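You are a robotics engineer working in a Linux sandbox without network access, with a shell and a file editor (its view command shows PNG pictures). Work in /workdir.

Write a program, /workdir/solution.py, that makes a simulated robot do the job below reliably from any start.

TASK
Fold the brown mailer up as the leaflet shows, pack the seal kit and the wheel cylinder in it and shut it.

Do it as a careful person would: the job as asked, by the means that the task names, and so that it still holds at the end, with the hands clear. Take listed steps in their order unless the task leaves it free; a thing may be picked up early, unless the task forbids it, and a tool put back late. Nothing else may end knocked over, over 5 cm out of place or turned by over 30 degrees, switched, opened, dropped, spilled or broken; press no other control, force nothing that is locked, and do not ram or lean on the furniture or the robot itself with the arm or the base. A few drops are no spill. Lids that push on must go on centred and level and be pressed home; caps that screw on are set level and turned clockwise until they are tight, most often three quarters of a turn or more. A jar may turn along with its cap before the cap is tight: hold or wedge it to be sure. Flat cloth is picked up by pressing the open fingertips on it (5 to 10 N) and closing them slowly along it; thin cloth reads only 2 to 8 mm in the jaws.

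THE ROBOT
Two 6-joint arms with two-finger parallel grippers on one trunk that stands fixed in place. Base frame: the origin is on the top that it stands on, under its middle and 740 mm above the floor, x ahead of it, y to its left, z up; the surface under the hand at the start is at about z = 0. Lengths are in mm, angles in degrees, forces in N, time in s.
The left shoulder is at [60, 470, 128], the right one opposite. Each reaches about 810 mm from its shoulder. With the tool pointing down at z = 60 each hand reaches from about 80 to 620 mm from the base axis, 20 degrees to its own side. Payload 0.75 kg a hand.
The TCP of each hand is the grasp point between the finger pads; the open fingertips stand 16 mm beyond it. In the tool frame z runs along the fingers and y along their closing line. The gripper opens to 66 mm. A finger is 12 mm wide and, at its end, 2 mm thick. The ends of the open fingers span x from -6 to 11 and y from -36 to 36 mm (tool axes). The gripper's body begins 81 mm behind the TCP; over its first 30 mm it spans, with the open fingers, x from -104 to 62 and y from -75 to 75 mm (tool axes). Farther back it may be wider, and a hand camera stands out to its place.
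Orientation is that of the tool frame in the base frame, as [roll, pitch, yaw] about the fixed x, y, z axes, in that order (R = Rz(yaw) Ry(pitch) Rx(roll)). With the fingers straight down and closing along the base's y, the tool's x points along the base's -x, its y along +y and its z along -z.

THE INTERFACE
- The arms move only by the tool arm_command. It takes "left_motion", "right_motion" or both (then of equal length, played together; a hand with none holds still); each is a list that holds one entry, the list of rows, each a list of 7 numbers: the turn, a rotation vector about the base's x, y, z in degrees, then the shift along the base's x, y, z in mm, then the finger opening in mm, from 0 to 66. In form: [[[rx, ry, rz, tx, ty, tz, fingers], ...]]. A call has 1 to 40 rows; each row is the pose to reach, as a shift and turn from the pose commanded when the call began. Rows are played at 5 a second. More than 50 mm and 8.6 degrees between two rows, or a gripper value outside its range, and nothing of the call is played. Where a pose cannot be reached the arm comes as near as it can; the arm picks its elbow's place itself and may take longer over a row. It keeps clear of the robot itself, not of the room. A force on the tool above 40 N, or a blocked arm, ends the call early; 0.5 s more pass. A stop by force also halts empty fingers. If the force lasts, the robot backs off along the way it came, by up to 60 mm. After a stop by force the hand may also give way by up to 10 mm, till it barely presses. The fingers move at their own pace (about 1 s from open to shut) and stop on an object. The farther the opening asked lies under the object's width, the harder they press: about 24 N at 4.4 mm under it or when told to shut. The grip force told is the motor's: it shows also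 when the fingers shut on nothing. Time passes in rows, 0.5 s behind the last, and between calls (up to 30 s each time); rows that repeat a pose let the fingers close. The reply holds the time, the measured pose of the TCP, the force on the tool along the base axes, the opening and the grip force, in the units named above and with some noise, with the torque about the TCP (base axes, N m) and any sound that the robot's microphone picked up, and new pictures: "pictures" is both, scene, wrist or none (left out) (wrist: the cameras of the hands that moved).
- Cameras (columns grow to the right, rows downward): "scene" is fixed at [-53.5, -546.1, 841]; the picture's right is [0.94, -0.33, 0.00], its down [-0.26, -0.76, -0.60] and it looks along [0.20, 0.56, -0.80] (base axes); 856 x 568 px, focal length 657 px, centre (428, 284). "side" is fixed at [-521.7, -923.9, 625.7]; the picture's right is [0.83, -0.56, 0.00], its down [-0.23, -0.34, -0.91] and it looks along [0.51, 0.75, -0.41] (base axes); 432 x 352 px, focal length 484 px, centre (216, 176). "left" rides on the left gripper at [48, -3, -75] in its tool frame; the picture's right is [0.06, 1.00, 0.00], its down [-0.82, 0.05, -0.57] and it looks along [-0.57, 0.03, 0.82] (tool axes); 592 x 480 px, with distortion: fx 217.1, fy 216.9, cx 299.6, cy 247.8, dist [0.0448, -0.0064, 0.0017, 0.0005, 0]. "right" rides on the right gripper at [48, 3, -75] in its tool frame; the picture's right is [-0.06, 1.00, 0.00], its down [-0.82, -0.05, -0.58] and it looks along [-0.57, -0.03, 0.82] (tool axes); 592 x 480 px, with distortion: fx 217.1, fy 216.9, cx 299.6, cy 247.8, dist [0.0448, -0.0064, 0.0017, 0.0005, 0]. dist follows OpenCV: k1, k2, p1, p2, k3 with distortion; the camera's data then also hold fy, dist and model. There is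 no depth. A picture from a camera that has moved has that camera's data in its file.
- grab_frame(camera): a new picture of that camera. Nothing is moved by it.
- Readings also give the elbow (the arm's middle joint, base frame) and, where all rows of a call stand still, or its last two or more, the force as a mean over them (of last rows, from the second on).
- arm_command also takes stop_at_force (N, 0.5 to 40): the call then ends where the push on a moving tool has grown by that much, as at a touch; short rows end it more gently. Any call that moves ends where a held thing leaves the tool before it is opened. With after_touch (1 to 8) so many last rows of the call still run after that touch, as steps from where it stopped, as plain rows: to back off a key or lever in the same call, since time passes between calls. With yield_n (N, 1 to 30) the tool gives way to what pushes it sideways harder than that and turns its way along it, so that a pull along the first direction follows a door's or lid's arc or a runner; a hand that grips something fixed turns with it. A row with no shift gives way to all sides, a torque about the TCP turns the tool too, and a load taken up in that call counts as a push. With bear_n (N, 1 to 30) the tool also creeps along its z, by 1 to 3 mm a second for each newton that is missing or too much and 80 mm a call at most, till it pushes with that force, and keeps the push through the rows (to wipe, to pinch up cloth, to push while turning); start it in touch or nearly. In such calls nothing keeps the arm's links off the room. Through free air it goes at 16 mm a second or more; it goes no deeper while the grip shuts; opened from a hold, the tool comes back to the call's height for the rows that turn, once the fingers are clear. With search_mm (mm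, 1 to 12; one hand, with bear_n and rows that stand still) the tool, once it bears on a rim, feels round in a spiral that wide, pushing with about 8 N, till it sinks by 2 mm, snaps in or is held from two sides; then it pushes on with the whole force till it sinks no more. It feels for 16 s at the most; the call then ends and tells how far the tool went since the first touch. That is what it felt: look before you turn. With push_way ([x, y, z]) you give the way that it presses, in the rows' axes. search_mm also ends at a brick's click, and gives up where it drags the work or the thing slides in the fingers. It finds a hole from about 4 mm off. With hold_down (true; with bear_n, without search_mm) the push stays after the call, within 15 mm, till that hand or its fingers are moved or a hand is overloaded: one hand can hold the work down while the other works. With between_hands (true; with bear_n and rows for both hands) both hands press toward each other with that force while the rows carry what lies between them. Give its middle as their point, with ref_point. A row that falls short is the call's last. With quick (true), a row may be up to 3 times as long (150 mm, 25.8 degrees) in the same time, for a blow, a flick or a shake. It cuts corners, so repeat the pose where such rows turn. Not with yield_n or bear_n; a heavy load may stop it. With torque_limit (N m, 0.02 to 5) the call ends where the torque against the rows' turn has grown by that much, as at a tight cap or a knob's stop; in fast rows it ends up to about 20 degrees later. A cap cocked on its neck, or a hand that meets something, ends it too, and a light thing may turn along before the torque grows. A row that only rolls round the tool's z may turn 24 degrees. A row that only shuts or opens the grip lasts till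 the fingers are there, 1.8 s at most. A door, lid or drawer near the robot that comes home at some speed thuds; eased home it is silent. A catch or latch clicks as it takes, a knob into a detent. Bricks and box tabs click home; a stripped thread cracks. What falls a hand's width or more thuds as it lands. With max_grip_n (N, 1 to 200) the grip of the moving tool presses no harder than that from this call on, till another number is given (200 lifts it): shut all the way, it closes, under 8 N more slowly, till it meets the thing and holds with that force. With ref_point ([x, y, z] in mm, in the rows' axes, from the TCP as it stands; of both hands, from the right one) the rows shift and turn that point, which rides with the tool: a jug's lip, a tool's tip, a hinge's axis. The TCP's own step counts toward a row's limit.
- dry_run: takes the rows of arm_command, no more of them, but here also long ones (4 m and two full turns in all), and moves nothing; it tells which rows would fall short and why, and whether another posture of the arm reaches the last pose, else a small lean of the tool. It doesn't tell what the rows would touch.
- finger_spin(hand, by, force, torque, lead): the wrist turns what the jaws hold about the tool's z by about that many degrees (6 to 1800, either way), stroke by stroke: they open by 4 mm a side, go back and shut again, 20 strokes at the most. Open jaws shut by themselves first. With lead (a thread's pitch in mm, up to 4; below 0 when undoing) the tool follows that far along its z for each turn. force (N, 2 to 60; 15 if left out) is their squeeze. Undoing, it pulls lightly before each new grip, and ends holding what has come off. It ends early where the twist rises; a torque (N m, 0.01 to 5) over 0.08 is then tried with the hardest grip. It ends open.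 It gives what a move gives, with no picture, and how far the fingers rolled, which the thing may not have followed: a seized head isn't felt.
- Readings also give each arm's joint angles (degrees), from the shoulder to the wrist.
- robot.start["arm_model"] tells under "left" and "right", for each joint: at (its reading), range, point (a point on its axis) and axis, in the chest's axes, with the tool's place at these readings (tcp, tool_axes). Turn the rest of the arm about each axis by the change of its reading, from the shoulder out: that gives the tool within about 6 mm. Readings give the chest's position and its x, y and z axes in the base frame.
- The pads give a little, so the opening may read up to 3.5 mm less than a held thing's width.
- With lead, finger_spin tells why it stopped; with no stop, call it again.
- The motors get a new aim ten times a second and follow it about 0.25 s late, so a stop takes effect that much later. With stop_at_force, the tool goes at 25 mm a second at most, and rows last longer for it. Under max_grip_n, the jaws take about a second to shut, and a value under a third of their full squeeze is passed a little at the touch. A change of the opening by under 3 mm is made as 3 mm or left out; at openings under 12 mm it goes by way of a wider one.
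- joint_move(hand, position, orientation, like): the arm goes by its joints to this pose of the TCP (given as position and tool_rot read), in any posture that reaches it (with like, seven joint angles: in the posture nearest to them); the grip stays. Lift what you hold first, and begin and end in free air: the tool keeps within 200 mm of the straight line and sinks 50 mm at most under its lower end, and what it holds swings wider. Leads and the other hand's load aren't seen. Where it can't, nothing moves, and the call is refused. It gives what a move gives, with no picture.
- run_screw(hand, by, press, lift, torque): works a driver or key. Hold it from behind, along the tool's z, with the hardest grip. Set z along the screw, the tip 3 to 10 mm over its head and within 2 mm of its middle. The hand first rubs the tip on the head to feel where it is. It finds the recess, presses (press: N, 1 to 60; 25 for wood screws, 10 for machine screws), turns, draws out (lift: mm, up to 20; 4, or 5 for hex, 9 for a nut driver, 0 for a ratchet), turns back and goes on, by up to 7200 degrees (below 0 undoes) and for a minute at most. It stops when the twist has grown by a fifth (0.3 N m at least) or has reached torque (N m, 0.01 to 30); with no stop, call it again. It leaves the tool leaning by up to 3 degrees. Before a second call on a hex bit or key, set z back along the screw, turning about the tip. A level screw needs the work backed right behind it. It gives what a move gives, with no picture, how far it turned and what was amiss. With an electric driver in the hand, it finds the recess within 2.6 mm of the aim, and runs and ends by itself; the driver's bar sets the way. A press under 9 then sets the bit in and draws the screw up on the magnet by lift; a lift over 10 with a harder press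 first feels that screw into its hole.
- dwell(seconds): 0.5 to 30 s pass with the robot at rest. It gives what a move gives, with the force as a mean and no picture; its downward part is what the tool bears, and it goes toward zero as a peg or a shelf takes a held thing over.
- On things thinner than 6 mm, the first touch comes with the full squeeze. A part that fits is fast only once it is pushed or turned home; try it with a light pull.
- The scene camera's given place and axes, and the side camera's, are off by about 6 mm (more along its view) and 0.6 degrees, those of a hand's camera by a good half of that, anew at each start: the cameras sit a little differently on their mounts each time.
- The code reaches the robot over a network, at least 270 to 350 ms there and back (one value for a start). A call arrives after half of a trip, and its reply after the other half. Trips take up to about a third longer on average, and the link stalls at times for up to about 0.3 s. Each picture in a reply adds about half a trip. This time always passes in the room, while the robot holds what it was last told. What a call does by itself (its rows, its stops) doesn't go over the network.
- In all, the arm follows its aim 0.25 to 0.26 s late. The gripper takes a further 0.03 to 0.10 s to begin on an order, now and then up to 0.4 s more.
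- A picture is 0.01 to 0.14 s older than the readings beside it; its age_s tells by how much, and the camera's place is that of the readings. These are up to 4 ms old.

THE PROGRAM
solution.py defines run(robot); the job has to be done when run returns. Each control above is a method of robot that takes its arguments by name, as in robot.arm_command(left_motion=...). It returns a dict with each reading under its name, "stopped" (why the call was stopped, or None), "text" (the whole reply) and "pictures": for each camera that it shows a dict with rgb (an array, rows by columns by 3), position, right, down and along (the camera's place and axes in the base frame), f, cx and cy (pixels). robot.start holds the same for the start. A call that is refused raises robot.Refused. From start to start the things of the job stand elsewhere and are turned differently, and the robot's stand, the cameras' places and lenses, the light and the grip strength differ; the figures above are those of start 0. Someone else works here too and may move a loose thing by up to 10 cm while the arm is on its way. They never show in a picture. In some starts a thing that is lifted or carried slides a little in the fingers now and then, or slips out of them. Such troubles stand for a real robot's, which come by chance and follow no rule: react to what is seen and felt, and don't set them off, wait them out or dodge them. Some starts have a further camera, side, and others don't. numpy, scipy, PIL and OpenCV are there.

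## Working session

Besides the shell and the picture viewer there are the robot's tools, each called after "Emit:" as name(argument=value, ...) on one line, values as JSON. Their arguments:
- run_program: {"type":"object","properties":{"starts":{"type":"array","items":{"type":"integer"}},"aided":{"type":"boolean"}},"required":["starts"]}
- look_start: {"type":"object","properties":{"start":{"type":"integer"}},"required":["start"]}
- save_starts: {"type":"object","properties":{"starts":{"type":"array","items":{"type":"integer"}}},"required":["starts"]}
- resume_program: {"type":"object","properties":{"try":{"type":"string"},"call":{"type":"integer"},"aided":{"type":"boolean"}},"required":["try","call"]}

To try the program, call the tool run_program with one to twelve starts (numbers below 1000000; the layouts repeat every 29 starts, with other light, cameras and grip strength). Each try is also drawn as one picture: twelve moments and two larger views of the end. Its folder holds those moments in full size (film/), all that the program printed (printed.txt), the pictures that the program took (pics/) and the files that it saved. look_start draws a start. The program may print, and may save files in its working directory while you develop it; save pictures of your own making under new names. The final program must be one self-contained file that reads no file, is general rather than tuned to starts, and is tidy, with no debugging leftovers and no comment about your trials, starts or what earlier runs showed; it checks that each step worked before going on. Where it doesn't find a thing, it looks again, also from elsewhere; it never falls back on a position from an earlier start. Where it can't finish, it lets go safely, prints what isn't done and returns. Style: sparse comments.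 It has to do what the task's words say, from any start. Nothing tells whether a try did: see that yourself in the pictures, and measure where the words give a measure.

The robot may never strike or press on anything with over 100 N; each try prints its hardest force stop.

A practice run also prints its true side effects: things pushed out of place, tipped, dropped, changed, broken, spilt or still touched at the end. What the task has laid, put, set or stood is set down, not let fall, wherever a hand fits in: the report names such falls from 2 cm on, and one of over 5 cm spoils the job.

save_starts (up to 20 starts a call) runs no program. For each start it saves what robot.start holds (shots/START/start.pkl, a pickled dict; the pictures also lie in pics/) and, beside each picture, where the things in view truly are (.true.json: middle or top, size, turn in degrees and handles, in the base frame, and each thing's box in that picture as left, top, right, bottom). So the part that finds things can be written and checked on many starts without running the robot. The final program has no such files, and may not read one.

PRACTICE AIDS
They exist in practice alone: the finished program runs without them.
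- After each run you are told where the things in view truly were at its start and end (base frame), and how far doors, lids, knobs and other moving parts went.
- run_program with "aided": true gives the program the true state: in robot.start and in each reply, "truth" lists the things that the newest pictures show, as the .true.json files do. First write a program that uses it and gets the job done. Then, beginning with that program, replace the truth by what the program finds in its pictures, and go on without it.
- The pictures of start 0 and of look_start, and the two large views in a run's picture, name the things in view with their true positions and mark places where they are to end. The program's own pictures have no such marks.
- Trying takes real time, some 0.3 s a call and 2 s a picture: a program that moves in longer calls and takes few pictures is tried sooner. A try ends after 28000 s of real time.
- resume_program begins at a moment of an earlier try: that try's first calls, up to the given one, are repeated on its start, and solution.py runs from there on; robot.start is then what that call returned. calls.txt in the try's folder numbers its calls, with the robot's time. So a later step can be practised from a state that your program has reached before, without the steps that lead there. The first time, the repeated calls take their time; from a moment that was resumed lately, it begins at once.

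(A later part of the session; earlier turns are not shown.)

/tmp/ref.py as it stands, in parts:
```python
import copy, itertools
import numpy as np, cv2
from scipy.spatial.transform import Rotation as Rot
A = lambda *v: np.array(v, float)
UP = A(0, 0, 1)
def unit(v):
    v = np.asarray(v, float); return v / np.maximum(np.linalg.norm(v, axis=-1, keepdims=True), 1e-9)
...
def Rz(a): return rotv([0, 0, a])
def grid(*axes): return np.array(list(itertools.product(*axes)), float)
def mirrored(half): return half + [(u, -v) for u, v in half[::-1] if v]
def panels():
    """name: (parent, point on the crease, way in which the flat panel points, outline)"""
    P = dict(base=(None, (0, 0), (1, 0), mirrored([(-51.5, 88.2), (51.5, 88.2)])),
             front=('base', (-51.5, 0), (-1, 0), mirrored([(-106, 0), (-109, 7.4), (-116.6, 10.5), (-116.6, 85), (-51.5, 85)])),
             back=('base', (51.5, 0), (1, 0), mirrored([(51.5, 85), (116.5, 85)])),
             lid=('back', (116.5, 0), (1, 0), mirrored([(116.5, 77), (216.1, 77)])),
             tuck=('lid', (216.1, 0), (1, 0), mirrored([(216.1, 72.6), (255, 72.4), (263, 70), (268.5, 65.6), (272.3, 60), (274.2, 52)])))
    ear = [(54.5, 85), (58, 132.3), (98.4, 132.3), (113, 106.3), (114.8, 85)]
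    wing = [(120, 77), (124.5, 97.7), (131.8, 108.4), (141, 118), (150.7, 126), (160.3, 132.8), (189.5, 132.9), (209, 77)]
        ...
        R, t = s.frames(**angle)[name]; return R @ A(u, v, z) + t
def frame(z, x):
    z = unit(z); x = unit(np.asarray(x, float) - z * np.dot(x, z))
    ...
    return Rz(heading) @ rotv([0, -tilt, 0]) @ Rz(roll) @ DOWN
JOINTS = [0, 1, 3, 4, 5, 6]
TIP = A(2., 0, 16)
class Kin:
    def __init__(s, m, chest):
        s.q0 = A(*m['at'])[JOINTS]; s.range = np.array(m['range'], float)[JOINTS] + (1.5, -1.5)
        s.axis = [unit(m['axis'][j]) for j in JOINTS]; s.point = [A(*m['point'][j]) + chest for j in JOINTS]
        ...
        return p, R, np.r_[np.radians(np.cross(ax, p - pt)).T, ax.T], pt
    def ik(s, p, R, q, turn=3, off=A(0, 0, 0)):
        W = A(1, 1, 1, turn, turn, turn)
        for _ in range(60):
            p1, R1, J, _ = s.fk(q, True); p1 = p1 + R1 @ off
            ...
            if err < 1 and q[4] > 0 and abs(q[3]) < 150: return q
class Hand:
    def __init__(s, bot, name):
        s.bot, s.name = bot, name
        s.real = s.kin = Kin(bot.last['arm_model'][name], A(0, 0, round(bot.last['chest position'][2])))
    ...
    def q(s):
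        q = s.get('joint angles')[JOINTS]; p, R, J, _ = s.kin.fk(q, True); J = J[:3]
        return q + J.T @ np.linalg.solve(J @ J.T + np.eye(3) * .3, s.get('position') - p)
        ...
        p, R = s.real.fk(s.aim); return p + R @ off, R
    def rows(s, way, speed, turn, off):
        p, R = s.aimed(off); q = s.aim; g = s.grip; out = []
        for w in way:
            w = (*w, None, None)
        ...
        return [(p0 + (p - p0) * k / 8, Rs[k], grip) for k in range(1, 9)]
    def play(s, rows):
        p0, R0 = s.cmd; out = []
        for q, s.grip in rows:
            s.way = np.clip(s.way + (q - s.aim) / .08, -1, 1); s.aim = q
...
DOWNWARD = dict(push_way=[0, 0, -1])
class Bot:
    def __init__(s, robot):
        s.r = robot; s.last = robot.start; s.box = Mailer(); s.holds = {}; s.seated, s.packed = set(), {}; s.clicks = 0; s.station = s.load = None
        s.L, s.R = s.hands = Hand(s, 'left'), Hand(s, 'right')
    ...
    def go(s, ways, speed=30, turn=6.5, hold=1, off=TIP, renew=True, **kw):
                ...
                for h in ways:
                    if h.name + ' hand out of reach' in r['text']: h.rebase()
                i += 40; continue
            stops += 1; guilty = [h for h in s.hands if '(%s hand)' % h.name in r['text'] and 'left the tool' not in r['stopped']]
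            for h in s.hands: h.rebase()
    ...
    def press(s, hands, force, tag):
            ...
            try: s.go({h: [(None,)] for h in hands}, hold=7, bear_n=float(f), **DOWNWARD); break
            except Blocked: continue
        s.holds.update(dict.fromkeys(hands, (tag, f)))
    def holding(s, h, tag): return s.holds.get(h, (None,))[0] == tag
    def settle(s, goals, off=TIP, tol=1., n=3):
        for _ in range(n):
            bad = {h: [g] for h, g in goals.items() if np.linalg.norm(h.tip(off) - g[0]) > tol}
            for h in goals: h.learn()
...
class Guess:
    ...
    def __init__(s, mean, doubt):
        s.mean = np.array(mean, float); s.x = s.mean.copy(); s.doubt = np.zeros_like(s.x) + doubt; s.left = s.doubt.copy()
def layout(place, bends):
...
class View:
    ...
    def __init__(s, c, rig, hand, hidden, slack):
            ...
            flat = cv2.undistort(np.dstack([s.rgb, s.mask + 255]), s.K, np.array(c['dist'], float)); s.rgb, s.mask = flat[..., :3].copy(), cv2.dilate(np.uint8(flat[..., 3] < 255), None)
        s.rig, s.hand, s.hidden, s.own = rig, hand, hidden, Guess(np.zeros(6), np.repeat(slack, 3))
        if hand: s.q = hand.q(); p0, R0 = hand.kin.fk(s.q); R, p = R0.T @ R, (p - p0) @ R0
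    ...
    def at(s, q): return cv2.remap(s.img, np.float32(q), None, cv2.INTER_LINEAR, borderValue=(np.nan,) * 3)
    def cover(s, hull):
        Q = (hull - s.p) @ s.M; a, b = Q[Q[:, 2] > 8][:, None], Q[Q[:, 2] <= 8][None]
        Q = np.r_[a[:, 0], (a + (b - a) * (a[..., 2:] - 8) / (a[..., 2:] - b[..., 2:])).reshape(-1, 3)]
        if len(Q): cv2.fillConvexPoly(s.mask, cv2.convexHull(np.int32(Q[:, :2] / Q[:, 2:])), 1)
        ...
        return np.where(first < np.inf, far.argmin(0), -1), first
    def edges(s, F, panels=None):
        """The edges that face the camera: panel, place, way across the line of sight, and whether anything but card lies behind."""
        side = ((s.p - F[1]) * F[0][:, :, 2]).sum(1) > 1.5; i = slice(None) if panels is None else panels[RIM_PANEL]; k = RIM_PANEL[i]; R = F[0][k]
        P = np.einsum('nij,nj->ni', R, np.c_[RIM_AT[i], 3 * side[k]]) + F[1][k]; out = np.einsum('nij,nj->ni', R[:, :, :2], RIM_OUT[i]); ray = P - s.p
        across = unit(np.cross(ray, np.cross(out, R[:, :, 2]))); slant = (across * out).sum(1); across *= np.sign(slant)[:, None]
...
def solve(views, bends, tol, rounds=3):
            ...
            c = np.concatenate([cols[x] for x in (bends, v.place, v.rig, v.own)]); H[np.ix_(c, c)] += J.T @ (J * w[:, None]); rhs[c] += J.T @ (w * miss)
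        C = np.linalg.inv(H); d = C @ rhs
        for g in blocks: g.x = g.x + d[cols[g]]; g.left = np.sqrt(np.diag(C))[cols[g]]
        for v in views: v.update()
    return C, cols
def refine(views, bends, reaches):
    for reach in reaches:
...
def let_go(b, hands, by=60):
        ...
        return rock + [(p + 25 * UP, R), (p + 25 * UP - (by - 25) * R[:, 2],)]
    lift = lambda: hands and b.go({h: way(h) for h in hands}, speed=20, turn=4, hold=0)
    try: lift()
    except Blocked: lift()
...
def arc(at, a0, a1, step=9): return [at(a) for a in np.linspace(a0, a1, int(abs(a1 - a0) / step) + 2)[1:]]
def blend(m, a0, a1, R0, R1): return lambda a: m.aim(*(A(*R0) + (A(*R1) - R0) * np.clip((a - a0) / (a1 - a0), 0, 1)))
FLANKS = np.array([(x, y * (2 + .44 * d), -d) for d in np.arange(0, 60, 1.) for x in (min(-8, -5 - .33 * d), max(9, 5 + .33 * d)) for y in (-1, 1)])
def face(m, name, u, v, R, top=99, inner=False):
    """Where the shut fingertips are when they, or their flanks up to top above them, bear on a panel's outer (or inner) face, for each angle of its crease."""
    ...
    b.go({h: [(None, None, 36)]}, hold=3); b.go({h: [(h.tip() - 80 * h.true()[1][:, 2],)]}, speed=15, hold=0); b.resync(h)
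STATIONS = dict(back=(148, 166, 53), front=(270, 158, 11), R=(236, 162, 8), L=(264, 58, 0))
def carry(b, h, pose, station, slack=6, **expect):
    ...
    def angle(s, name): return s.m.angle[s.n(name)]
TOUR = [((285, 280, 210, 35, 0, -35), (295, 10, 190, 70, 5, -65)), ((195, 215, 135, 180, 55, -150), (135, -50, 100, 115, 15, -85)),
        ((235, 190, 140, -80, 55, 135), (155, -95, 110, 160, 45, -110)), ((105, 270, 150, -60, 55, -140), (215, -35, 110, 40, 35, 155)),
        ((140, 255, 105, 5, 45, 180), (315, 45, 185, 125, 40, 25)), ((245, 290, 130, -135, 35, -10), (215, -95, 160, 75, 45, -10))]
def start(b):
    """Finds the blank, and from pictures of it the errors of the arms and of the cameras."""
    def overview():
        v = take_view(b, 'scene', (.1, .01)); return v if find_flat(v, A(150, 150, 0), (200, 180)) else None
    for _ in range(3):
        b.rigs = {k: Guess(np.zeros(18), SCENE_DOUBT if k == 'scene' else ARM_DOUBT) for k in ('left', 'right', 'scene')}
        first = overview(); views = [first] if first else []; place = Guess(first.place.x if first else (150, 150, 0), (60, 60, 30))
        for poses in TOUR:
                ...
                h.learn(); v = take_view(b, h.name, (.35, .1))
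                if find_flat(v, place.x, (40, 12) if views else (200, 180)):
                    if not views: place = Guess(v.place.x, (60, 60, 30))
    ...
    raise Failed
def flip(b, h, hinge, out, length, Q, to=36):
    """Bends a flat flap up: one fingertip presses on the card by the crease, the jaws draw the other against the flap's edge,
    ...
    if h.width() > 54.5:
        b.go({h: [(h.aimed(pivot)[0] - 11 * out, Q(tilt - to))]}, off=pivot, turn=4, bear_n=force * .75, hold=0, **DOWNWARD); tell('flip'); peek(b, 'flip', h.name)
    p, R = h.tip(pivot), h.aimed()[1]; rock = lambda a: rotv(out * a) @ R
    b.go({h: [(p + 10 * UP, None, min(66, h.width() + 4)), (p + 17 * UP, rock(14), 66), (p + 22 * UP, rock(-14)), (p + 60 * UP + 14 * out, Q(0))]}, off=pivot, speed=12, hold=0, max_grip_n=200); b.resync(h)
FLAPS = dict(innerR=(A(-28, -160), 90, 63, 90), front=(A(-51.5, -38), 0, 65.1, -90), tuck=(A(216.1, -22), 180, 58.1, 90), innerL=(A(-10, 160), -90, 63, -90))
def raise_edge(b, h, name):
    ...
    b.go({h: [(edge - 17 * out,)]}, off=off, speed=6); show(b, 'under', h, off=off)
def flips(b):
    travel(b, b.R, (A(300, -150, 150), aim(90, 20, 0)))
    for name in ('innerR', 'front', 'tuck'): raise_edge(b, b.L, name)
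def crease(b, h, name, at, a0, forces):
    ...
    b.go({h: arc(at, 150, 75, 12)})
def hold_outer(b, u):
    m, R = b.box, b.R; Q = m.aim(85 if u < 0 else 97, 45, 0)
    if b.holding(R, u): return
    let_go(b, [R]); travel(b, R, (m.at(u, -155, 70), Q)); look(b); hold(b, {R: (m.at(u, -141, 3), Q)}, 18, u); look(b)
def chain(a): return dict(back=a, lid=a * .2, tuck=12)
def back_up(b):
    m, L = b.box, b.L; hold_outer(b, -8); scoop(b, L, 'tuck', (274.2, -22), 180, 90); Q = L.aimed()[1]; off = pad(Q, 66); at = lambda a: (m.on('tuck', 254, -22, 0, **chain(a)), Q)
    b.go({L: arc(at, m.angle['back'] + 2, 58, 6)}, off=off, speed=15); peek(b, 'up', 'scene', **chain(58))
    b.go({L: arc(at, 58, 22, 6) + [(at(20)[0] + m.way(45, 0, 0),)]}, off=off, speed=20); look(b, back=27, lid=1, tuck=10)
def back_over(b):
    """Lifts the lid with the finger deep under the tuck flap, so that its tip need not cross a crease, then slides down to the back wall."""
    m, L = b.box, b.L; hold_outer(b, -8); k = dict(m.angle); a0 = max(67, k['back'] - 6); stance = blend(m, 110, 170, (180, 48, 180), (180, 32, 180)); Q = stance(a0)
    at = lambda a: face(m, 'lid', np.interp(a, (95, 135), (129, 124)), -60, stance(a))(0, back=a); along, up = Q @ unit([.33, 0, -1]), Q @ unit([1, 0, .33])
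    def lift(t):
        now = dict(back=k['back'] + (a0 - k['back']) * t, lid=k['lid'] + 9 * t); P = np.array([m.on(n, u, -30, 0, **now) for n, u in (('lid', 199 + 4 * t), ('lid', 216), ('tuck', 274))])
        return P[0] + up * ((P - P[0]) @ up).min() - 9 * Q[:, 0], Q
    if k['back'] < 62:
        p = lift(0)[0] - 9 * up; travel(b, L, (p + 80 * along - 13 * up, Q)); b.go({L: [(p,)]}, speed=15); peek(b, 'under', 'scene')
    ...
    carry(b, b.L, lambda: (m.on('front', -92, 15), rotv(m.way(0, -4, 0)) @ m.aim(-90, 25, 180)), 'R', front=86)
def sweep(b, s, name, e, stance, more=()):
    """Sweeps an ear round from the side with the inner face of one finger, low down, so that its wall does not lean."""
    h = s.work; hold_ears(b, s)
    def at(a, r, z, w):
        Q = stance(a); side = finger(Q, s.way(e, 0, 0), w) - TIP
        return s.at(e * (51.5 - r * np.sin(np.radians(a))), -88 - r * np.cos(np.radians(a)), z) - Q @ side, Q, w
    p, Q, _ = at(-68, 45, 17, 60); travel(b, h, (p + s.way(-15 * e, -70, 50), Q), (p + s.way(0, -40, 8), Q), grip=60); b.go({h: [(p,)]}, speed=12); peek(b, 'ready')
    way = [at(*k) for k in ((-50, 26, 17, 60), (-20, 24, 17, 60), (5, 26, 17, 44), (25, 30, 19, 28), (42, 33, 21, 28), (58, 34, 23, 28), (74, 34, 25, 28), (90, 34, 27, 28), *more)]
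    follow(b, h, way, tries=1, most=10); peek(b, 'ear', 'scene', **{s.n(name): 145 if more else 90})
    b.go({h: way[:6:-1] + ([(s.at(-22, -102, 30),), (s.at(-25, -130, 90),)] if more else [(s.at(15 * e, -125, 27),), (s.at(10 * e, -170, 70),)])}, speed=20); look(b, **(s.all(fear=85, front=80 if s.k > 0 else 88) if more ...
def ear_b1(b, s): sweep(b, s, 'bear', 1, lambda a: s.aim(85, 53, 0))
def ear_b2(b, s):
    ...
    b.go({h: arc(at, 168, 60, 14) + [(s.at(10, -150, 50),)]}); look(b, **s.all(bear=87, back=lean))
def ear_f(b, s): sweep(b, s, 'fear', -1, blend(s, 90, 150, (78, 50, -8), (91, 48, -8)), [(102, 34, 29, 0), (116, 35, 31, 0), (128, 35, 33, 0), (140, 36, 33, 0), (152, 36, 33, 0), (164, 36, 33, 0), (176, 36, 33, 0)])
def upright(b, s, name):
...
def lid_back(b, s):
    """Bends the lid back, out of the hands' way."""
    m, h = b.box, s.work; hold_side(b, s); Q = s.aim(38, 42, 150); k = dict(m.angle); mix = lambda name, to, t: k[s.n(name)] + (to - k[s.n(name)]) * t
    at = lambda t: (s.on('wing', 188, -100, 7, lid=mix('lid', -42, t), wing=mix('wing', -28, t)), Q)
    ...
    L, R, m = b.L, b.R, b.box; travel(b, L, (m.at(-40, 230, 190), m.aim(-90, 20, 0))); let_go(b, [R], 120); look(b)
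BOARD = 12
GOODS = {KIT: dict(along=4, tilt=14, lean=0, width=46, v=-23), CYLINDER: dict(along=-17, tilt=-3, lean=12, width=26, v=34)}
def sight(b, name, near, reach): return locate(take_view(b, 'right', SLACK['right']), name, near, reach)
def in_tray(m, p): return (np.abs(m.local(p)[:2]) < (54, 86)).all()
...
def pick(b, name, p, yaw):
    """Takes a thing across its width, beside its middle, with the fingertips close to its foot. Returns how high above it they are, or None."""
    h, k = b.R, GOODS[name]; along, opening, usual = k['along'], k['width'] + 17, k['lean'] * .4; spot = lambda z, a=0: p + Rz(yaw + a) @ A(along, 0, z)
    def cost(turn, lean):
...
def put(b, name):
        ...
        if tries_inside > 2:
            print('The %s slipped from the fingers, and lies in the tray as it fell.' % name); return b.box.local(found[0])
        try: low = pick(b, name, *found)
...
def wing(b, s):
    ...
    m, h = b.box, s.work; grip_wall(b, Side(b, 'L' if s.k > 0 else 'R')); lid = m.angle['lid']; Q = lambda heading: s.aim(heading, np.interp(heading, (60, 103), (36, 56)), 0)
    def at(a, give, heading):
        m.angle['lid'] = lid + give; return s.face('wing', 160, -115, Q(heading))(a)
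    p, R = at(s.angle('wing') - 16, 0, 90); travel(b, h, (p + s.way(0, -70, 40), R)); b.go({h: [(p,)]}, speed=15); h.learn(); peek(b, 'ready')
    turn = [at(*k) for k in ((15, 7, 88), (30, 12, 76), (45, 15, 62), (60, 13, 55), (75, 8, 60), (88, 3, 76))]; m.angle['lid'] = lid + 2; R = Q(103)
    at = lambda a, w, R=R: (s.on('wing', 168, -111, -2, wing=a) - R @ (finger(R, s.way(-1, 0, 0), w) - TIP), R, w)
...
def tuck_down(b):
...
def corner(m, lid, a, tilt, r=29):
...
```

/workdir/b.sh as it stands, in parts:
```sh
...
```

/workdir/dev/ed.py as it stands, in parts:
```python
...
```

```bash
cd /workdir/dev; python3 - <<'EOF'
from ed import *
f('dev/geo.py')
rep("import copy, itertools\nimport numpy as np, cv2\nfrom scipy.spatial.transform import Rotation as Rot\n","import copy\nimport itertools\nimport cv2\nimport numpy as np\nfrom scipy.spatial.transform import Rotation as Rot\n")
rep("A = lambda *v: np.array(v, float)\nUP = A(0, 0, 1)\n","def A(*v): return np.array(v, float)\n")
rep("def grid(*axes): return np.array(list(itertools.product(*axes)), float)\n",'''def grid(*axes): return np.array(list(itertools.product(*axes)), float)
def frame(z, x):
    z = unit(z); x = unit(np.asarray(x, float) - z * np.dot(x, z))
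    return np.column_stack([x, np.cross(z, x), z])
UP = A(0, 0, 1)
DOWN = frame([0, 0, -1], [-1, 0, 0])
def aim(heading, tilt, roll=0):
    """Fingers lean by tilt from straight down toward heading; at roll 0 they close across that heading."""
    return Rz(heading) @ rotv([0, -tilt, 0]) @ Rz(roll) @ DOWN
''')
done()
f('dev/arm.py')
cut("def frame(z, x):","JOINTS =","")
rep("class Kin:\n","class Kin:\n    \"\"\"One arm's chain of joints.\"\"\"\n")
rep("    def ik(s, p, R, q, turn=3, off=A(0, 0, 0)):\n","    def ik(s, p, R, q, turn=3, off=A(0, 0, 0)):\n        \"\"\"Joint angles near q that bring the tool's point off to a pose, and by how much they miss it.\"\"\"\n")
rep("class Hand:\n","class Hand:\n    \"\"\"A soft arm. kin is the arm as its motors tell it, real as calibrated; aim holds the joint angles that it is meant to have.\"\"\"\n")
rep("q = s.get('joint angles')[JOINTS]; p, R, J, _ = s.kin.fk(q, True)","\"\"\"The joint angles, refined by the finer reading of the tool's position.\"\"\"\n        q = s.get('joint angles')[JOINTS]; p, _, J, _ = s.kin.fk(q, True)")
rep("    def rows(s, way, speed, turn, off):\n","    def rows(s, way, speed, turn, off):\n        \"\"\"Joint angles and openings along waypoints, one for each row of a command.\"\"\"\n")
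rep("    def play(s, rows):\n","    def play(s, rows):\n        \"\"\"Turns joint angles and openings into the rows of arm_command.\"\"\"\n")
rep("class Bot:\n","class Bot:\n    \"\"\"The robot, and what is known of the work so far.\"\"\"\n")
rep("s.clicks = 0; s.station = s.load = None","s.clicks = 0; s.station = s.load = None; s.rigs = {}")
rep("h.name + ' hand out of reach' in","f'{h.name} hand out of reach' in")
rep("'(%s hand)' % h.name in","f'({h.name} hand)' in")
rep("    def settle(s, goals, off=TIP, tol=1., n=3):\n","    def settle(s, goals, off=TIP, tol=1., n=3):\n        \"\"\"Brings hands closely to poses in free air.\"\"\"\n")
done()
f('dev/see.py')
rep("; s.left = s.doubt.copy()","")
rep("for g in blocks: g.x = g.x + d[cols[g]]; g.left = np.sqrt(np.diag(C))[cols[g]]","for g in blocks: g.x = g.x + d[cols[g]]")
rep("C = np.linalg.inv(H); d = C @ rhs","d = np.linalg.inv(H) @ rhs")
rep("    return C, cols\n","")
rep("s.rig, s.hand, s.hidden, s.own = rig, hand, hidden, Guess","s.rig, s.hand, s.own = rig, hand, Guess")
rep("def edges(s, F, panels=None):","def edges(s, F):")
rep("i = slice(None) if panels is None else panels[RIM_PANEL]; k = RIM_PANEL[i]; R = F[0][k]","k = RIM_PANEL; R = F[0][k]")
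rep("np.c_[RIM_AT[i], 3 * side[k]]","np.c_[RIM_AT, 3 * side[k]]");rep("R[:, :, :2], RIM_OUT[i])","R[:, :, :2], RIM_OUT)")
rep("    def cover(s, hull):\n","    def cover(s, hull):\n        \"\"\"Masks what a convex body hides.\"\"\"\n")
done()
f('dev/act.py')
rep('''    lift = lambda: hands and b.go({h: way(h) for h in hands}, speed=20, turn=4, hold=0)
    try: lift()''','''    lift = lambda: b.go({h: way(h) for h in hands}, speed=20, turn=4, hold=0)
    if not hands: return
    try: lift()''')
rep("def blend(m, a0, a1, R0, R1): return","def blend(m, a0, a1, R0, R1):\n    \"\"\"The hand's orientation as it goes over from one (heading, tilt, roll) to another while an angle runs from a0 to a1.\"\"\"\n    return")
rep("STATIONS = dict","# Poses of the mailer (x, y, yaw) from which the hands reach the back wall, the front wall, the right and the left side.\nSTATIONS = dict")
done()
f('dev/job.py')
rep("TOUR = [","# Poses (x, y, z, heading, tilt, roll) of the left and the right hand from which the blank is looked at.\nTOUR = [")
rep("def start(b):","TABLE_CENTRE, TABLE_REACH = A(150, 150, 0), (200, 180)\ndef start(b):")
rep("find_flat(v, A(150, 150, 0), (200, 180))","find_flat(v, TABLE_CENTRE, TABLE_REACH)");rep("first.place.x if first else (150, 150, 0)","first.place.x if first else TABLE_CENTRE");rep("(40, 12) if views else (200, 180))","(40, 12) if views else TABLE_REACH)")
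rep("def flip(b, h, hinge, out, length, Q, to=36):","def flip(b, h, hinge, out, length, Q):");rep("Q(tilt - to)","Q(tilt - 36)")
rep("FLAPS = dict(","# Flap: a point on its crease, the heading from its edge to the crease, its length, the left hand's roll.\nFLAPS = dict(")
rep("def flips(b):\n","def flips(b):\n    \"\"\"Bends up the edges that the fingers will have to get under, while the blank still lies flat.\"\"\"\n")
rep("def hold_outer(b, u):\n","def hold_outer(b, u):\n    \"\"\"Holds the blank down by its right side flap.\"\"\"\n")
rep("def back_up(b):\n","def back_up(b):\n    \"\"\"Lifts tuck flap, lid and back wall in one, far enough for the crease to keep a bend.\"\"\"\n")
rep("hold_outer(b, -8); k = dict(m.angle); a0 = max(67, k['back'] - 6)","hold_outer(b, -8); was = dict(m.angle); a0 = max(67, was['back'] - 6)")
rep("now = dict(back=k['back'] + (a0 - k['back']) * t, lid=k['lid'] + 9 * t)","now = dict(back=was['back'] + (a0 - was['back']) * t, lid=was['lid'] + 9 * t)");rep("if k['back'] < 62:","if was['back'] < 62:")
rep("def sweep(b, s, name, e, stance, more=()):","def sweep(b, s, e, stance, more=()):")
rep('so that its wall does not lean."""','so that its wall does not lean. e is 1 for the back ear and -1 for the front one."""')
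rep("**{s.n(name): 145 if more else 90})","**{s.n('fear' if more else 'bear'): 145 if more else 90})")
rep("Q = stance(a); side = finger(Q, s.way(e, 0, 0), w) - TIP","Q = stance(a); fingertip = finger(Q, s.way(e, 0, 0), w) - TIP");rep(", z) - Q @ side, Q, w",", z) - Q @ fingertip, Q, w")
rep("sweep(b, s, 'bear', 1, lambda a:","sweep(b, s, 1, lambda _:");rep("sweep(b, s, 'fear', -1,","sweep(b, s, -1,")
rep("k = dict(m.angle); mix = lambda name, to, t: k[s.n(name)] + (to - k[s.n(name)]) * t","was = dict(m.angle); mix = lambda name, to, t: was[s.n(name)] + (to - was[s.n(name)]) * t")
rep("BOARD = 12\nGOODS","BOARD = 12\n# along: from a thing's middle to the grasp; tilt, lean: of the hand; v: its place across the tray.\nGOODS")
rep("h, k = b.R, GOODS[name]; along, opening, usual = k['along'], k['width'] + 17, k['lean'] * .4","h, thing = b.R, GOODS[name]; along, opening, usual = thing['along'], thing['width'] + 17, thing['lean'] * .4")
rep("print('The %s slipped from the fingers, and lies in the tray as it fell.' % name)","print(f'The {name} slipped from the fingers, and lies in the tray as it fell.')")
rep("def at(a, give, heading):\n        m.angle['lid'] = lid + give;","def flank(a, follows, heading):\n        m.angle['lid'] = lid + follows;");rep("p, R = at(s.angle('wing') - 16, 0, 90)","p, R = flank(s.angle('wing') - 16, 0, 90)");rep("turn = [at(*k) for k in ((15, 7, 88)","turn = [flank(*k) for k in ((15, 7, 88)")
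rep("Q = m.aim(-31, 63, -90); k = m.angle;","Q = m.aim(-31, 63, -90); now = m.angle;")
rep("Q); p = at(k['lid'], k['tuck'])[0]\n    travel(b, h, (p + m.way(-70, 95, 10), Q), (p + m.way(-55, 50, 14), Q)); look(b); p = at(k['lid'], k['tuck'])[0]","Q); p = at(now['lid'], now['tuck'])[0]\n    travel(b, h, (p + m.way(-70, 95, 10), Q), (p + m.way(-55, 50, 14), Q)); look(b); p = at(now['lid'], now['tuck'])[0]")
rep("((k['lid'], k['tuck']), (k['lid'], 28)","((now['lid'], now['tuck']), (now['lid'], 28)")
rep('''def corner(m, lid, a, tilt, r=29):
    """The jaws astride the crease between lid and tuck flap, the front finger r from it on the flap."""''','''def corner(m, lid, a, tilt):
    """The jaws astride the crease between lid and tuck flap."""''');rep("m.on('tuck', 216 + r, 10, 0, lid=lid, tuck=a); F","m.on('tuck', 245, 10, 0, lid=lid, tuck=a); F")
rep("astride(m, t); k = m.angle\n","astride(m, t); now = m.angle\n")
rep("p = at(k['lid'], k['tuck'], 36, 0, 66, 18)[0]; travel","p = at(now['lid'], now['tuck'], 36, 0, 66, 18)[0]; travel");rep("p = at(k['lid'], k['tuck'], 36, 0, 66, 18)[0]; b.go","p = at(now['lid'], now['tuck'], 36, 0, 66, 18)[0]; b.go");rep("((k['lid'] + 4, 82","((now['lid'] + 4, 82")
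rep("STEPS = [","# Step, side, and the angles within which creases have to stand after it.\nSTEPS = [")
rep("def astray(b):\n","def astray(b):\n    \"\"\"Whether the mailer has left its station.\"\"\"\n")
rep('''def withdraw(b):
''','''def withdraw(b):
    """Sets down what is held, and takes both hands clear of the work."""
''')
rep("        except Blocked: continue\ndef run","        except (Blocked, b.r.Refused): continue\ndef run")
rep('''print('Stopped at %s. Not done: %s.' % (step.__name__, ', '.join(todo))); break''','''print(f'Stopped at {step.__name__}. Not done:', ', '.join(todo)); break''')
rep("except (Failed, robot.Refused, np.linalg.LinAlgError):","except (Failed, robot.Refused, ValueError, cv2.error):")
done()
EOF
cd /workdir; python3 -c "import numpy as np; print(np.__version__, np.linalg.LinAlgError.__mro__)"; python3 /tmp/unused.py; cat dev/{geo,box,arm,see,track,goods,act,job}.py > /tmp/ref.py;  python3 dev/eq.py /tmp/ref.py 0 2 5
```

```text
2.3.5 (<class 'numpy.linalg.LinAlgError'>, <class 'ValueError'>, <class 'Exception'>, <class 'BaseException'>, <class 'object'>)
attrs set()
defs {'__init__', 'run'} set()
panels unused  shadows {'wing'} never passed 
match unused  shadows {'fit', 'rate'} never passed 
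support unused  shadows {'panels', 'pick'} never passed 
follow unused  shadows {'start'} never passed 
steer unused  shadows {'loose', 'start'} never passed 
Bot.go unused  shadows {'hold'} never passed 
View.learn unused  shadows {'pick'} never passed 
0 504 f7430f34 
2 623 5868ae27 Stopped at pack. Not done: packing the wheel cylinder, shutting the lid
5 875 4a87a7a5 
```

```bash
cd /workdir; cat > fmt.py <<'EOF'
#!/usr/bin/env python3
"""fmt.py [out]: the final build, from dev/*.py without the development calls, renamed and formatted"""
import ast, sys, builtins, symtable, re
sys.path.insert(0, '/workdir/dev'); import pretty
HEAD = '''Folds a flat mailer (FEFCO 0427), packs the seal kit and the wheel cylinder in it, and shuts it.

A model of the mailer, its pose and the angle of each crease, is fitted to the pictures of three cameras. One hand holds the work down while the other folds. Each crease is bent past its final angle, as card springs back, and each step is done again until the pictures show that it has worked.

Lengths are in mm, angles in degrees, forces in N. A pose is a place p with a rotation matrix R or Q; off is the point of the tool, in its own frame, that a pose refers to.'''
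MODULES = dict(geo='Geometry', box='The mailer', arm='The arms', see='Fitting the mailer to pictures', track='Keeping track of the mailer', goods='Finding the goods', act='Moves', job='Getting the blank ready')
SECTIONS = dict(crease='Front and back wall', hold_in='Ears and side walls', BOARD='Packing', park='Shutting', side_steps='The job')
DEV = {'log', 'show', 'peek', 'tell', 'pin', 'placed'}
def table(t): return dict(x.split(':') for x in t.split())
GLOBAL = table('''A:vec rotv:rotation logr:rotation_vector Rot:Rotation Kin:Kinematics give:compliance rate:fit_score fit:fit_shape plan:top_view slide:slip_in_jaws
 start:find_blank turn1:slide_blank flips:raise_edges back_up:lift_back_wall back_over:crease_back_wall turn2:carry_for_front_wall front_up:lift_front_wall front_over:crease_front_wall
 hold_left:carry_for_right_side ear_b1:sweep_back_ear ear_b2:crease_back_ear ear_f:crease_front_ear side_up:lift_side_flap upright:straighten front_upright:straighten_front_wall
 back_upright:straighten_back_wall side_over:roll_side_flap lid_back:bend_lid_back cross:carry_for_left_side flip_left:raise_left_edge hold_right:change_hands leave:release_tray
 wing:fold_wing tuck_down:fold_tuck_flap close:shut_lid loose:release_wall clear:release_all hold:hold_down hold_in:hold_floor chain:lid_angles curl:side_angles awkward:pose_cost
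 depth:edge_distance DEPTH:EDGE_DISTANCE BOARD:BOARD_HEIGHT panels:make_panels stride:search_step bulk:arm_hulls match:match_edges sight:spot_thing pad:lower_finger''')
WORDS = table('fear:front_ear bear:back_ear fearL:front_earL fearR:front_earR bearL:back_earL bearR:back_earR')
DEFAULT = table('b:bot m:box h:hand s:side kw:options w:width')
LOCAL = {k: table(v) for k, v in {
    'A': 'v:values', 'rpy': 'v:angles', 'Rz': 'a:angle', 'panels': 's:sign n:end P:table', 'Mailer.frames': 'h:hinge F:frames', 'Kin.__init__': 'm:model', 'Kin.warped': 'e:error k:arm',
    'Kin.fk': 'ax:axes pt:points', 'Kin.ik': 'e:error W:weights d:step', 'Kin.solve': 'w:wrist w0:wrist0', 'Hand.get': 'k:reading', 'Hand.stretch': 'pt:points', 'Hand.lead': 'r:stretch',
    'Hand.learn': 'w:friction P:doubt K:gain H:effect', 'Hand.rows': 'w:point g:grip g1:grip1', 'Hand.play': 'k:part', 'Bot.call': 'a:arguments r:reply', 'Bot.go': 'r:reply v:path w:way',
    'Bot.press': 'f:push', 'Bot.settle': 'g:goal', 'survey': 'a:begin b:end', 'layout': '', 'View.__init__': 'c:picture', 'View.update': 'pt:tcp Rt:tool', 'View.cover': 'a:ahead b:behind',
    'View.cast': 'F:frames', 'View.edges': 'F:frames', 'View.learn': 'F:frames pick:chosen c:colour', 'place_search': 'v:view h:best H:tries F:frames', 'match': 'v:view b:b F:frames fit:likeness',
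    'solve': 'v:view w:weight F:F f:found', 'refine': 'v:view', 'support': 'v:view f:found pick:chosen', 'rod': 'b:b', 'find_flat': 'v:view', 'calibrate': 'v:view', 'rate': 'v:view F:frames',
    'fit': 'v:view', 'look': 'v:view', 'plan': 'v:view', 'locate': 'v:view c:contour M:moments', 'slide': 'v:view', 'sole': 'w:weight', 'start': 'v:view',
    'plan_drag': 'L:left_hand R:right_hand', 'hold_outer': 'R:hand', 'back_up': 'L:hand', 'back_over': 'L:hand', 'turn2': 'L:left R:right', 'front_up': 'L:hand', 'front_over': 'L:hand', 'leave': 'L:left R:right',
    'crease': 'f:force', 'sweep': 'e:end', 'berth': 'k:thing', 'stow': 'k:thing', 'face': 'F:axes', 'corner': 'F:axes', 'awkward': 'F:frames', 'Side.all': '', 'blend': 'R0:first R1:last', 'ear_b2': 'R0:first R1:last',
}.items()}
ATTR = {('b', 'L'): 'left', ('b', 'R'): 'right', ('b', 'r'): 'robot', ('Bot', 'L'): 'left', ('Bot', 'R'): 'right', ('Bot', 'r'): 'robot', ('s', 'm'): 'box', ('s', 'k'): 'sign', ('s', 'n'): 'panel', ('s', 'all'): 'angles'}
class Strip(ast.NodeTransformer):
    def visit_Expr(s, n): return None if isinstance(n.value, ast.Call) and getattr(n.value.func, 'id', '') in DEV else n
    def visit_FunctionDef(s, n): return None if n.name in DEV else s.generic_visit(n)
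    def visit_If(s, n):
        s.generic_visit(n); assert n.body or not n.orelse; return n if n.body else None
    visit_For = visit_If
    def visit_Assign(s, n):
        if isinstance(n.value, ast.Lambda) and isinstance(n.targets[0], ast.Name):
            return ast.copy_location(ast.FunctionDef(n.targets[0].id, n.value.args, [ast.Return(n.value.body)], [], None, None, []), n)
        return n
def rename(f, qual, cls=None):
    nodes = list(ast.walk(f)); bound = {n.id for n in nodes if isinstance(n, ast.Name) and isinstance(n.ctx, ast.Store)} | {n.arg for n in nodes if isinstance(n, ast.arg)} | {n.name for n in nodes[1:] if isinstance(n, ast.FunctionDef)}
    if not isinstance(f, ast.FunctionDef): bound = set()
    used = {n.id for n in nodes if isinstance(n, ast.Name)} | bound
    local = {k: v for k, v in {**DEFAULT, **({'s': 'self'} if cls else {}), **LOCAL.get(qual, {})}.items() if k in bound}
    assert set(LOCAL.get(qual, {})) <= bound, (qual, set(LOCAL[qual]) - bound)
    names = {k: local.get(k, k) if k in bound else GLOBAL.get(k, k) for k in used}; assert len(set(names.values())) == len(names), (qual, [v for v in names.values() if list(names.values()).count(v) > 1])
    for n in nodes:
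        if isinstance(n, ast.Attribute) and isinstance(n.value, ast.Name):
            base = n.value.id; base = cls if base == 's' and cls not in (None, 'Side') else base if base != 'b' or names['b'] == 'bot' else None; n.attr = ATTR.get((base, n.attr), n.attr)
    for n in nodes:
        if isinstance(n, ast.Name): n.id = names[n.id]
        elif isinstance(n, ast.arg): PARAMS.update([n.arg] * (names[n.arg] != n.arg)); n.arg = names[n.arg]
        elif isinstance(n, ast.FunctionDef) and n is not f: n.name = names[n.name]
        elif isinstance(n, ast.keyword): KEYS.add(n.arg); n.arg = WORDS.get(n.arg, n.arg)
        elif isinstance(n, ast.Constant) and isinstance(n.value, str): n.value = WORDS.get(n.value, n.value)
    if isinstance(f, ast.FunctionDef):
        f.name = ATTR.get(('s', f.name), f.name) if cls == 'Side' else f.name if cls else GLOBAL.get(f.name, f.name)
        d = f.body[0]
        if isinstance(d, ast.Expr) and isinstance(d.value, ast.Constant): d.value.value = d.value.value.replace(' e is 1', ' end is 1')
PARAMS, KEYS = set(), set(); out = pretty.stmt(ast.Expr(ast.Constant(HEAD)), 0, True) + ['']; body = []; last = None
for module, title in MODULES.items():
    src = open('/workdir/dev/%s.py' % module).read(); lines = src.split('\n')
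    for n in Strip().visit(ast.parse(src)).body:
        if isinstance(n, (ast.Import, ast.ImportFrom)):
            text = ast.unparse(n).replace(' as Rot', ''); out += [''] * (text == 'import cv2') + [text]; body.append(ast.parse(text).body[0]); continue
        title = SECTIONS.get(getattr(n, 'name', None) or ast.unparse(n.targets[0]), title); heavy = hasattr(n, 'name'); note = lines[n.lineno - 2] if n.lineno > 1 and lines[n.lineno - 2].startswith('#') else None
        if isinstance(n, ast.ClassDef):
            for f in n.body:
                if isinstance(f, ast.FunctionDef): rename(f, n.name + '.' + f.name, n.name)
            n.name = GLOBAL.get(n.name, n.name)
        else: rename(n, getattr(n, 'name', ''))
        out += [''] * (2 if heavy or last or title else 1 if note else 0) + (['# ---- %s ----' % title] + [''] * (1 + heavy) if title else []) + [note] * bool(note) + pretty.stmt(ast.fix_missing_locations(n), 0); body.append(n); last, title = heavy, None
assert not PARAMS & KEYS, PARAMS & KEYS
text = '\n'.join(out) + '\n'; T = ast.parse(text)
def canon(nodes):
    nodes = ast.Module(nodes, [])
    for n in ast.walk(nodes):
        if isinstance(n, (ast.FunctionDef, ast.ClassDef)) and ast.get_docstring(n): n.body[0].value.value = ' '.join(n.body[0].value.value.split())
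    return ast.dump(nodes)
assert canon(T.body[1:]) == canon(body), 'the printer changed the program'
top = symtable.symtable(text, 'x', 'exec'); defined = {x.get_name() for x in top.get_symbols() if x.is_assigned() or x.is_imported()} | set(dir(builtins))
def check(t):
    assert not [x.get_name() for x in t.get_symbols() if x.is_global() and x.get_name() not in defined], (t.get_name(), [x.get_name() for x in t.get_symbols() if x.is_global() and x.get_name() not in defined])
    for c in t.get_children(): check(c)
check(top); open(sys.argv[1] if len(sys.argv) > 1 else '/workdir/solution.py', 'w').write(text); print(len(out), 'lines, longest', max(map(len, out)))
EOF
chmod +x fmt.py; ./fmt.py /tmp/final.py && python3 dev/eq.py /tmp/final.py 0 2 5
```

```text
Traceback (most recent call last):
  File "/workdir/./fmt.py", line 75, in <module>
    else: rename(n, getattr(n, 'name', ''))
          ~~~~~~^^^^^^^^^^^^^^^^^^^^^^^^^^^
  File "/workdir/./fmt.py", line 50, in rename
    names = {k: local.get(k, k) if k in bound else GLOBAL.get(k, k) for k in used}; assert len(set(names.values())) == len(names), (qual, [v for v in names.values() if list(names.values()).count(v) > 1])
                                                                                           ^^^^^^^^^^^^^^^^^^^^^^^^^^^^^^^^^^^^^^
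AssertionError: ('take_view', ['hand', 'hand'])
```

```bash
cd /workdir; sed -i "s/'slide': 'v:view',/'slide': 'v:view', 'take_view': 'h:arm',/" fmt.py; ./fmt.py /tmp/final.py 2>&1 | tail -1
```

```text
AssertionError: {'v', 'w', 'k'}
```

```bash
cd /workdir; python3 - <<'EOF'
s=open('fmt.py').read()
s=s.replace("elif isinstance(n, ast.keyword): KEYS.add(n.arg); n.arg","elif isinstance(n, ast.Call) and getattr(n.func, 'id', '') != 'dict': KEYS.update(k.arg for k in n.keywords)\n        elif isinstance(n, ast.keyword): n.arg")
open('fmt.py','w').write(s)
EOF
./fmt.py /tmp/final.py 2>&1 | tail -3 && python3 dev/eq.py /tmp/final.py 0 2 5; sed -n 1,130p /tmp/final.py
```

```text
    assert not [x.get_name() for x in t.get_symbols() if x.is_global() and x.get_name() not in defined], (t.get_name(), [x.get_name() for x in t.get_symbols() if x.is_global() and x.get_name() not in defined])
           ^^^^^^^^^^^^^^^^^^^^^^^^^^^^^^^^^^^^^^^^^^^^^^^^^^^^^^^^^^^^^^^^^^^^^^^^^^^^^^^^^^^^^^^^^^^^
AssertionError: ('top', ['a'])Traceback (most recent call last):
  File "/workdir/dev/eq.py", line 3, in <module>
    src=open(sys.argv[1]).read();hit=set()
        ~~~~^^^^^^^^^^^^^
FileNotFoundError: [Errno 2] No such file or directory: '/tmp/final.py'
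sed: can't read /tmp/final.py: No such file or directory
```

```bash
cd /workdir; sed -i "s/if x.is_global() and x.get_name() not in defined/if x.is_global() and not x.is_parameter() and x.get_name() not in defined/g" fmt.py; ./fmt.py /tmp/final.py 2>&1 | tail -3 && python3 dev/eq.py /tmp/final.py 0 2 5; sed -n 1,135p /tmp/final.py
```

```text
2625 lines, longest 133
"""Folds a flat mailer (FEFCO 0427), packs the seal kit and the wheel cylinder in it, and shuts it.

A model of the mailer, its pose and the angle of each crease, is fitted to the pictures of three cameras. One hand holds
the work down while the other folds. Each crease is bent past its final angle, as card springs back, and each step is
done again until the pictures show that it has worked.

Lengths are in mm, angles in degrees, forces in N. A pose is a place p with a rotation matrix R or Q; off is the point
of the tool, in its own frame, that a pose refers to.
"""

import copy
import itertools

import cv2
import numpy as np
from scipy.spatial.transform import Rotation


# ---- Geometry ----


def vec(*values):
    return np.array(values, float)


def unit(v):
    v = np.asarray(v, float)
    return v / np.maximum(np.linalg.norm(v, axis=-1, keepdims=True), 1e-9)


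def rpy(angles):
    return Rotation.from_euler('xyz', angles, degrees=True).as_matrix()


def rotation(v):
    return cv2.Rodrigues(np.radians(np.asarray(v, float)))[0]


def rotation_vector(R):
    return Rotation.from_matrix(R).as_rotvec(degrees=True)


def Rz(angle):
    return rotation([0, 0, angle])


def grid(*axes):
    return np.array(list(itertools.product(*axes)), float)


def frame(z, x):
    z = unit(z)
    x = unit(np.asarray(x, float) - z * np.dot(x, z))
    return np.column_stack([x, np.cross(z, x), z])


UP = vec(0, 0, 1)
DOWN = frame([0, 0, -1], [-1, 0, 0])


def aim(heading, tilt, roll=0):
    """Fingers lean by tilt from straight down toward heading; at roll 0 they close across that heading."""
    return Rz(heading) @ rotation([0, -tilt, 0]) @ Rz(roll) @ DOWN


# ---- The mailer ----


def mirrored(half):
    return half + [(u, -v) for u, v in half[::-1] if v]


def make_panels():
    """name: (parent, point on the crease, way in which the flat panel points, outline)"""
    table = dict(
        base=(None, (0, 0), (1, 0), mirrored([(-51.5, 88.2), (51.5, 88.2)])),
        front=(
            'base', (-51.5, 0), (-1, 0), mirrored([(-106, 0), (-109, 7.4), (-116.6, 10.5), (-116.6, 85), (-51.5, 85)])
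        ),
        back=('base', (51.5, 0), (1, 0), mirrored([(51.5, 85), (116.5, 85)])),
        lid=('back', (116.5, 0), (1, 0), mirrored([(116.5, 77), (216.1, 77)])),
        tuck=(
            'lid',
            (216.1, 0),
            (1, 0),
            mirrored([(216.1, 72.6), (255, 72.4), (263, 70), (268.5, 65.6), (272.3, 60), (274.2, 52)]),
        ),
    )
    ear = [(54.5, 85), (58, 132.3), (98.4, 132.3), (113, 106.3), (114.8, 85)]
    wing = [
        (120, 77), (124.5, 97.7), (131.8, 108.4), (141, 118), (150.7, 126), (160.3, 132.8), (189.5, 132.9), (209, 77)
    ]

    def band(w0, v0, w1, v1):
        return [(-w0, v0), (-w1, v1), (w1, v1), (w0, v0)]

    for sign, end in ((1, 'L'), (-1, 'R')):
        for name, parent, v, poly in (
            ('front_ear', 'front', 85, [(-u, v) for u, v in ear]),
            ('back_ear', 'back', 85, ear),
            ('wing', 'lid', 77, wing),
            ('outer', 'base', 88.2, band(52.9, 88.2, 52.9, 153.2)),
            ('top', 'outer' + end, 153.2, band(48.7, 153.2, 48.7, 160)),
            ('inner', 'top' + end, 160, band(48.7, 160, 45.7, 223)),
        ):
            table[name + end] = parent, (0, sign * v), (0, sign), [(u, sign * v) for u, v in poly]
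    return table


PANELS = make_panels()


class Mailer:
    """Pose and crease angles. Its frame: origin under the middle of the floor, u toward the lid, v to the left."""

    def __init__(self):
        self.p, self.yaw, self.angle = np.zeros(3), 0.0, dict.fromkeys(PANELS, 0.0)

    def at(self, *p):
        return self.p + Rz(self.yaw) @ vec(*p)

    def way(self, *p):
        return Rz(self.yaw) @ vec(*p)

    def local(self, p):
        return (p - self.p) @ Rz(self.yaw)

    def aim(self, heading, tilt, roll=0):
        return aim(heading + self.yaw, tilt, roll)

    def frames(self, **angle):
        frames = {}
        for name, (parent, at, out, _) in PANELS.items():
            if parent is None:
                frames[name] = Rz(self.yaw), self.pTraceback (most recent call last):
  File "/workdir/dev/eq.py", line 39, in <module>
    for seed in map(int,sys.argv[2:]): one(seed)
                                       ~~~^^^^^^
  File "/workdir/dev/eq.py", line 37, in one
    with contextlib.redirect_stdout(out): G['run'](M())
                                          ~~~~~~~~^^^^^
  File "SOL", line 2616, in run
  File "SOL", line 2584, in perform
  File "SOL", line 2324, in pack
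  File "SOL", line 2301, in put
  File "SOL", line 2130, in seek
  File "SOL", line 2111, in spot_thing
  File "SOL", line 1032, in locate
  File "SOL", line 1015, in top_view
AttributeError: 'NoneType' object has no attribute 'M'
```

```bash
cd /workdir; sed -i "s/G.update(look=look,sight=sight,/put(sight,'sight','spot_thing');G.update(look=look,/" dev/eq.py; python3 dev/eq.py /tmp/final.py 0 2 5; awk 'length>120{print NR": "$0}' /tmp/final.py; sed -n '/^def lift_back_wall/,/^def carry_for_front_wall/p;/^def side_steps/,$p' /tmp/final.py
```

```text
0 504 f7430f34 
2 623 5868ae27 Stopped at pack. Not done: packing the wheel cylinder, shutting the lid
5 875 4a87a7a5 
1750:         return face(box, 'front', np.interp(a, (95, 135), (-104, -111)), -62, blend(box, 60, 170, (-32, 42, -160), (-26, 30, -160)))(
def lift_back_wall(bot):
    """Lifts tuck flap, lid and back wall in one, far enough for the crease to keep a bend."""
    box, hand = bot.box, bot.left
    hold_outer(bot, -8)
    scoop(bot, hand, 'tuck', (274.2, -22), 180, 90)
    Q = hand.aimed()[1]
    off = lower_finger(Q, 66)

    def at(a):
        return box.on('tuck', 254, -22, 0, **lid_angles(a)), Q

    bot.go({hand: arc(at, box.angle['back'] + 2, 58, 6)}, off=off, speed=15)
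    bot.go({hand: arc(at, 58, 22, 6) + [(at(20)[0] + box.way(45, 0, 0),)]}, off=off, speed=20)
    look(bot, back=27, lid=1, tuck=10)


def crease_back_wall(bot):
    """Lifts the lid with the finger deep under the tuck flap, so that its tip need not cross a crease, then slides down
    to the back wall.
    """
    box, hand = bot.box, bot.left
    hold_outer(bot, -8)
    was = dict(box.angle)
    a0 = max(67, was['back'] - 6)
    stance = blend(box, 110, 170, (180, 48, 180), (180, 32, 180))
    Q = stance(a0)

    def at(a):
        return face(box, 'lid', np.interp(a, (95, 135), (129, 124)), -60, stance(a))(0, back=a)

    along, up = Q @ unit([0.33, 0, -1]), Q @ unit([1, 0, 0.33])

    def lift(t):
        now = dict(back=was['back'] + (a0 - was['back']) * t, lid=was['lid'] + 9 * t)
        P = np.array([box.on(n, u, -30, 0, **now) for n, u in (('lid', 199 + 4 * t), ('lid', 216), ('tuck', 274))])
        return P[0] + up * ((P - P[0]) @ up).min() - 9 * Q[:, 0], Q

    if was['back'] < 62:
        p = lift(0)[0] - 9 * up
        travel(bot, hand, (p + 80 * along - 13 * up, Q))
        bot.go({hand: [(p,)]}, speed=15)
        bot.go({hand: [lift(t) for t in np.linspace(0, 1, 7)]}, speed=15)
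    else:
        travel(bot, hand, (at(a0)[0] + box.way(50, 0, 10), Q))
    bot.go({hand: [at(a0)]}, speed=12)
    crease(bot, hand, 'back', at, a0, (20, 23, 25, 26))
    bot.go({hand: [(at(75)[0] + box.way(30, 0, 0),)]})
    bot.resync(hand)
    look(bot, back=93, lid=1, back_earL=-38, back_earR=-38)


def carry_for_front_wall(bot):
def side_steps(end):
    yield sweep_back_ear, end, dict(back_ear=(30, 130))
    yield crease_back_ear, end, dict(back_ear=(82, 130))
    yield crease_front_ear, end, dict(front_ear=(80, 130))
    yield lift_side_flap, end, dict(outer=(20, 80))
    if end == 'R':
        yield from ((straighten_front_wall, end, {}), (straighten_back_wall, end, {}))
    yield roll_side_flap, end, dict(outer=(82, 100), inner=(70, 115))


# Step, side, and the angles within which creases have to stand after it.
STEPS = [
    (find_blank, '', {}),
    (slide_blank, '', {}),
    (raise_edges, '', {}),
    (lift_back_wall, '', dict(back=(15, 110))),
    (crease_back_wall, '', dict(back=(88, 110))),
    (carry_for_front_wall, '', {}),
    (lift_front_wall, '', dict(front=(30, 110))),
    (crease_front_wall, '', dict(front=(88, 110))),
    (carry_for_right_side, '', {}),
    *side_steps('R'),
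    (bend_lid_back, 'R', dict(lid=(-40, -7))),
    (carry_for_left_side, '', {}),
    (raise_left_edge, '', {}),
    (change_hands, '', {}),
    *side_steps('L'),
    (release_tray, '', {}),
    (pack, '', {}),
    (fold_wing, 'R', dict(wing=(88, 130))),
    (fold_wing, 'L', dict(wing=(88, 130))),
    (fold_tuck_flap, '', dict(tuck=(62, 120))),
    (shut_lid, '', dict(lid=(86, 100))),
]
MOVERS = dict(back=slide_blank, front=carry_for_front_wall, R=carry_for_right_side, L=carry_for_left_side)


def astray(bot):
    """Whether the mailer has left its station."""
    if not bot.station or (bot.station == 'back' and bot.box.angle['back'] > 12) or bot.box.angle['lid'] > 40:
        return False
    x, y, yaw = STATIONS[bot.station]
    return max(abs(yaw - bot.box.yaw) / 11, np.linalg.norm(vec(x, y, 0) - bot.box.p) / 30) > (1.6 if bot.packed else 1)


def release_all(bot):
    for end in 'LR':
        release_wall(bot, Side(bot, end))
    for hand in bot.hands:
        let_go(bot, [hand], 110)


def recover(bot, lost, **expect):
    """Draws the hands back and finds the mailer anew, if need be from further off."""
    for k in range(4):
        try:
            if lost:
                release_all(bot)
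            for hand in bot.hands:
                if hand not in bot.holds:
                    back_out(bot, hand)
            for hand, y in zip(bot.hands, (330, -90)) if k else ():
                travel(
                    bot,
                    hand,
                    (vec(*hand.tip()[:2], max(hand.tip()[2], 200)), hand.aimed()[1]),
                    (vec(190 + 45 * k, y, 240), aim(-90 * np.sign(y), 15, 0)),
                    grip=66,
                )
            return look(bot, 30, **expect)
        except Blocked:
            lost = True
    raise Failed


def perform(bot, step, end, goal):
    """Does a step until the creases stand within its goal."""
    side = Side(bot, end or 'R')
    goal = side.angles(**goal)

    def within():
        return all((lo <= bot.box.angle[k] <= hi for k, (lo, hi) in goal.items()))

    def met():
        return within() and (step is not roll_side_flap or end in bot.seated)

    for _ in range(4):
        if goal and met():
            return
        try:
            if step not in MOVERS.values() and astray(bot):
                release_all(bot)
                MOVERS[bot.station](bot)
            step(bot, side) if end else step(bot)
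            if met():
                return
        except Blocked as cause:
            if step is find_blank:
                raise Failed
            recover(bot, isinstance(cause, Lost), **{k: (bot.box.angle[k] + lo) / 2 for k, (lo, _) in goal.items()})
    if not (goal and within()):
        raise Failed
    if not met():
        bot.seated.add(end)
        print('A side wall is shut, but its tab was not heard to click.')


def withdraw(bot):
    """Sets down what is held, and takes both hands clear of the work."""
    for _ in range(2):
        try:
            if bot.load:
                set_down(bot, bot.right, 0)
            release_all(bot)
            for hand in bot.hands:
                back_out(bot, hand)
            return
        except (Blocked, bot.robot.Refused):
            continue


def run(robot):
    bot = Bot(robot)
    for step, end, goal in STEPS:
        try:
            perform(bot, step, end, goal)
        except (Failed, robot.Refused, ValueError, cv2.error):
            todo = (
                ['folding the tray'] * (len(bot.seated) < 2)
                + ['packing the ' + name for name in GOODS if name not in bot.packed]
                + ['shutting the lid']
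            )
            print(f'Stopped at {step.__name__}. Not done:', ', '.join(todo))
            break
    withdraw(bot)
```

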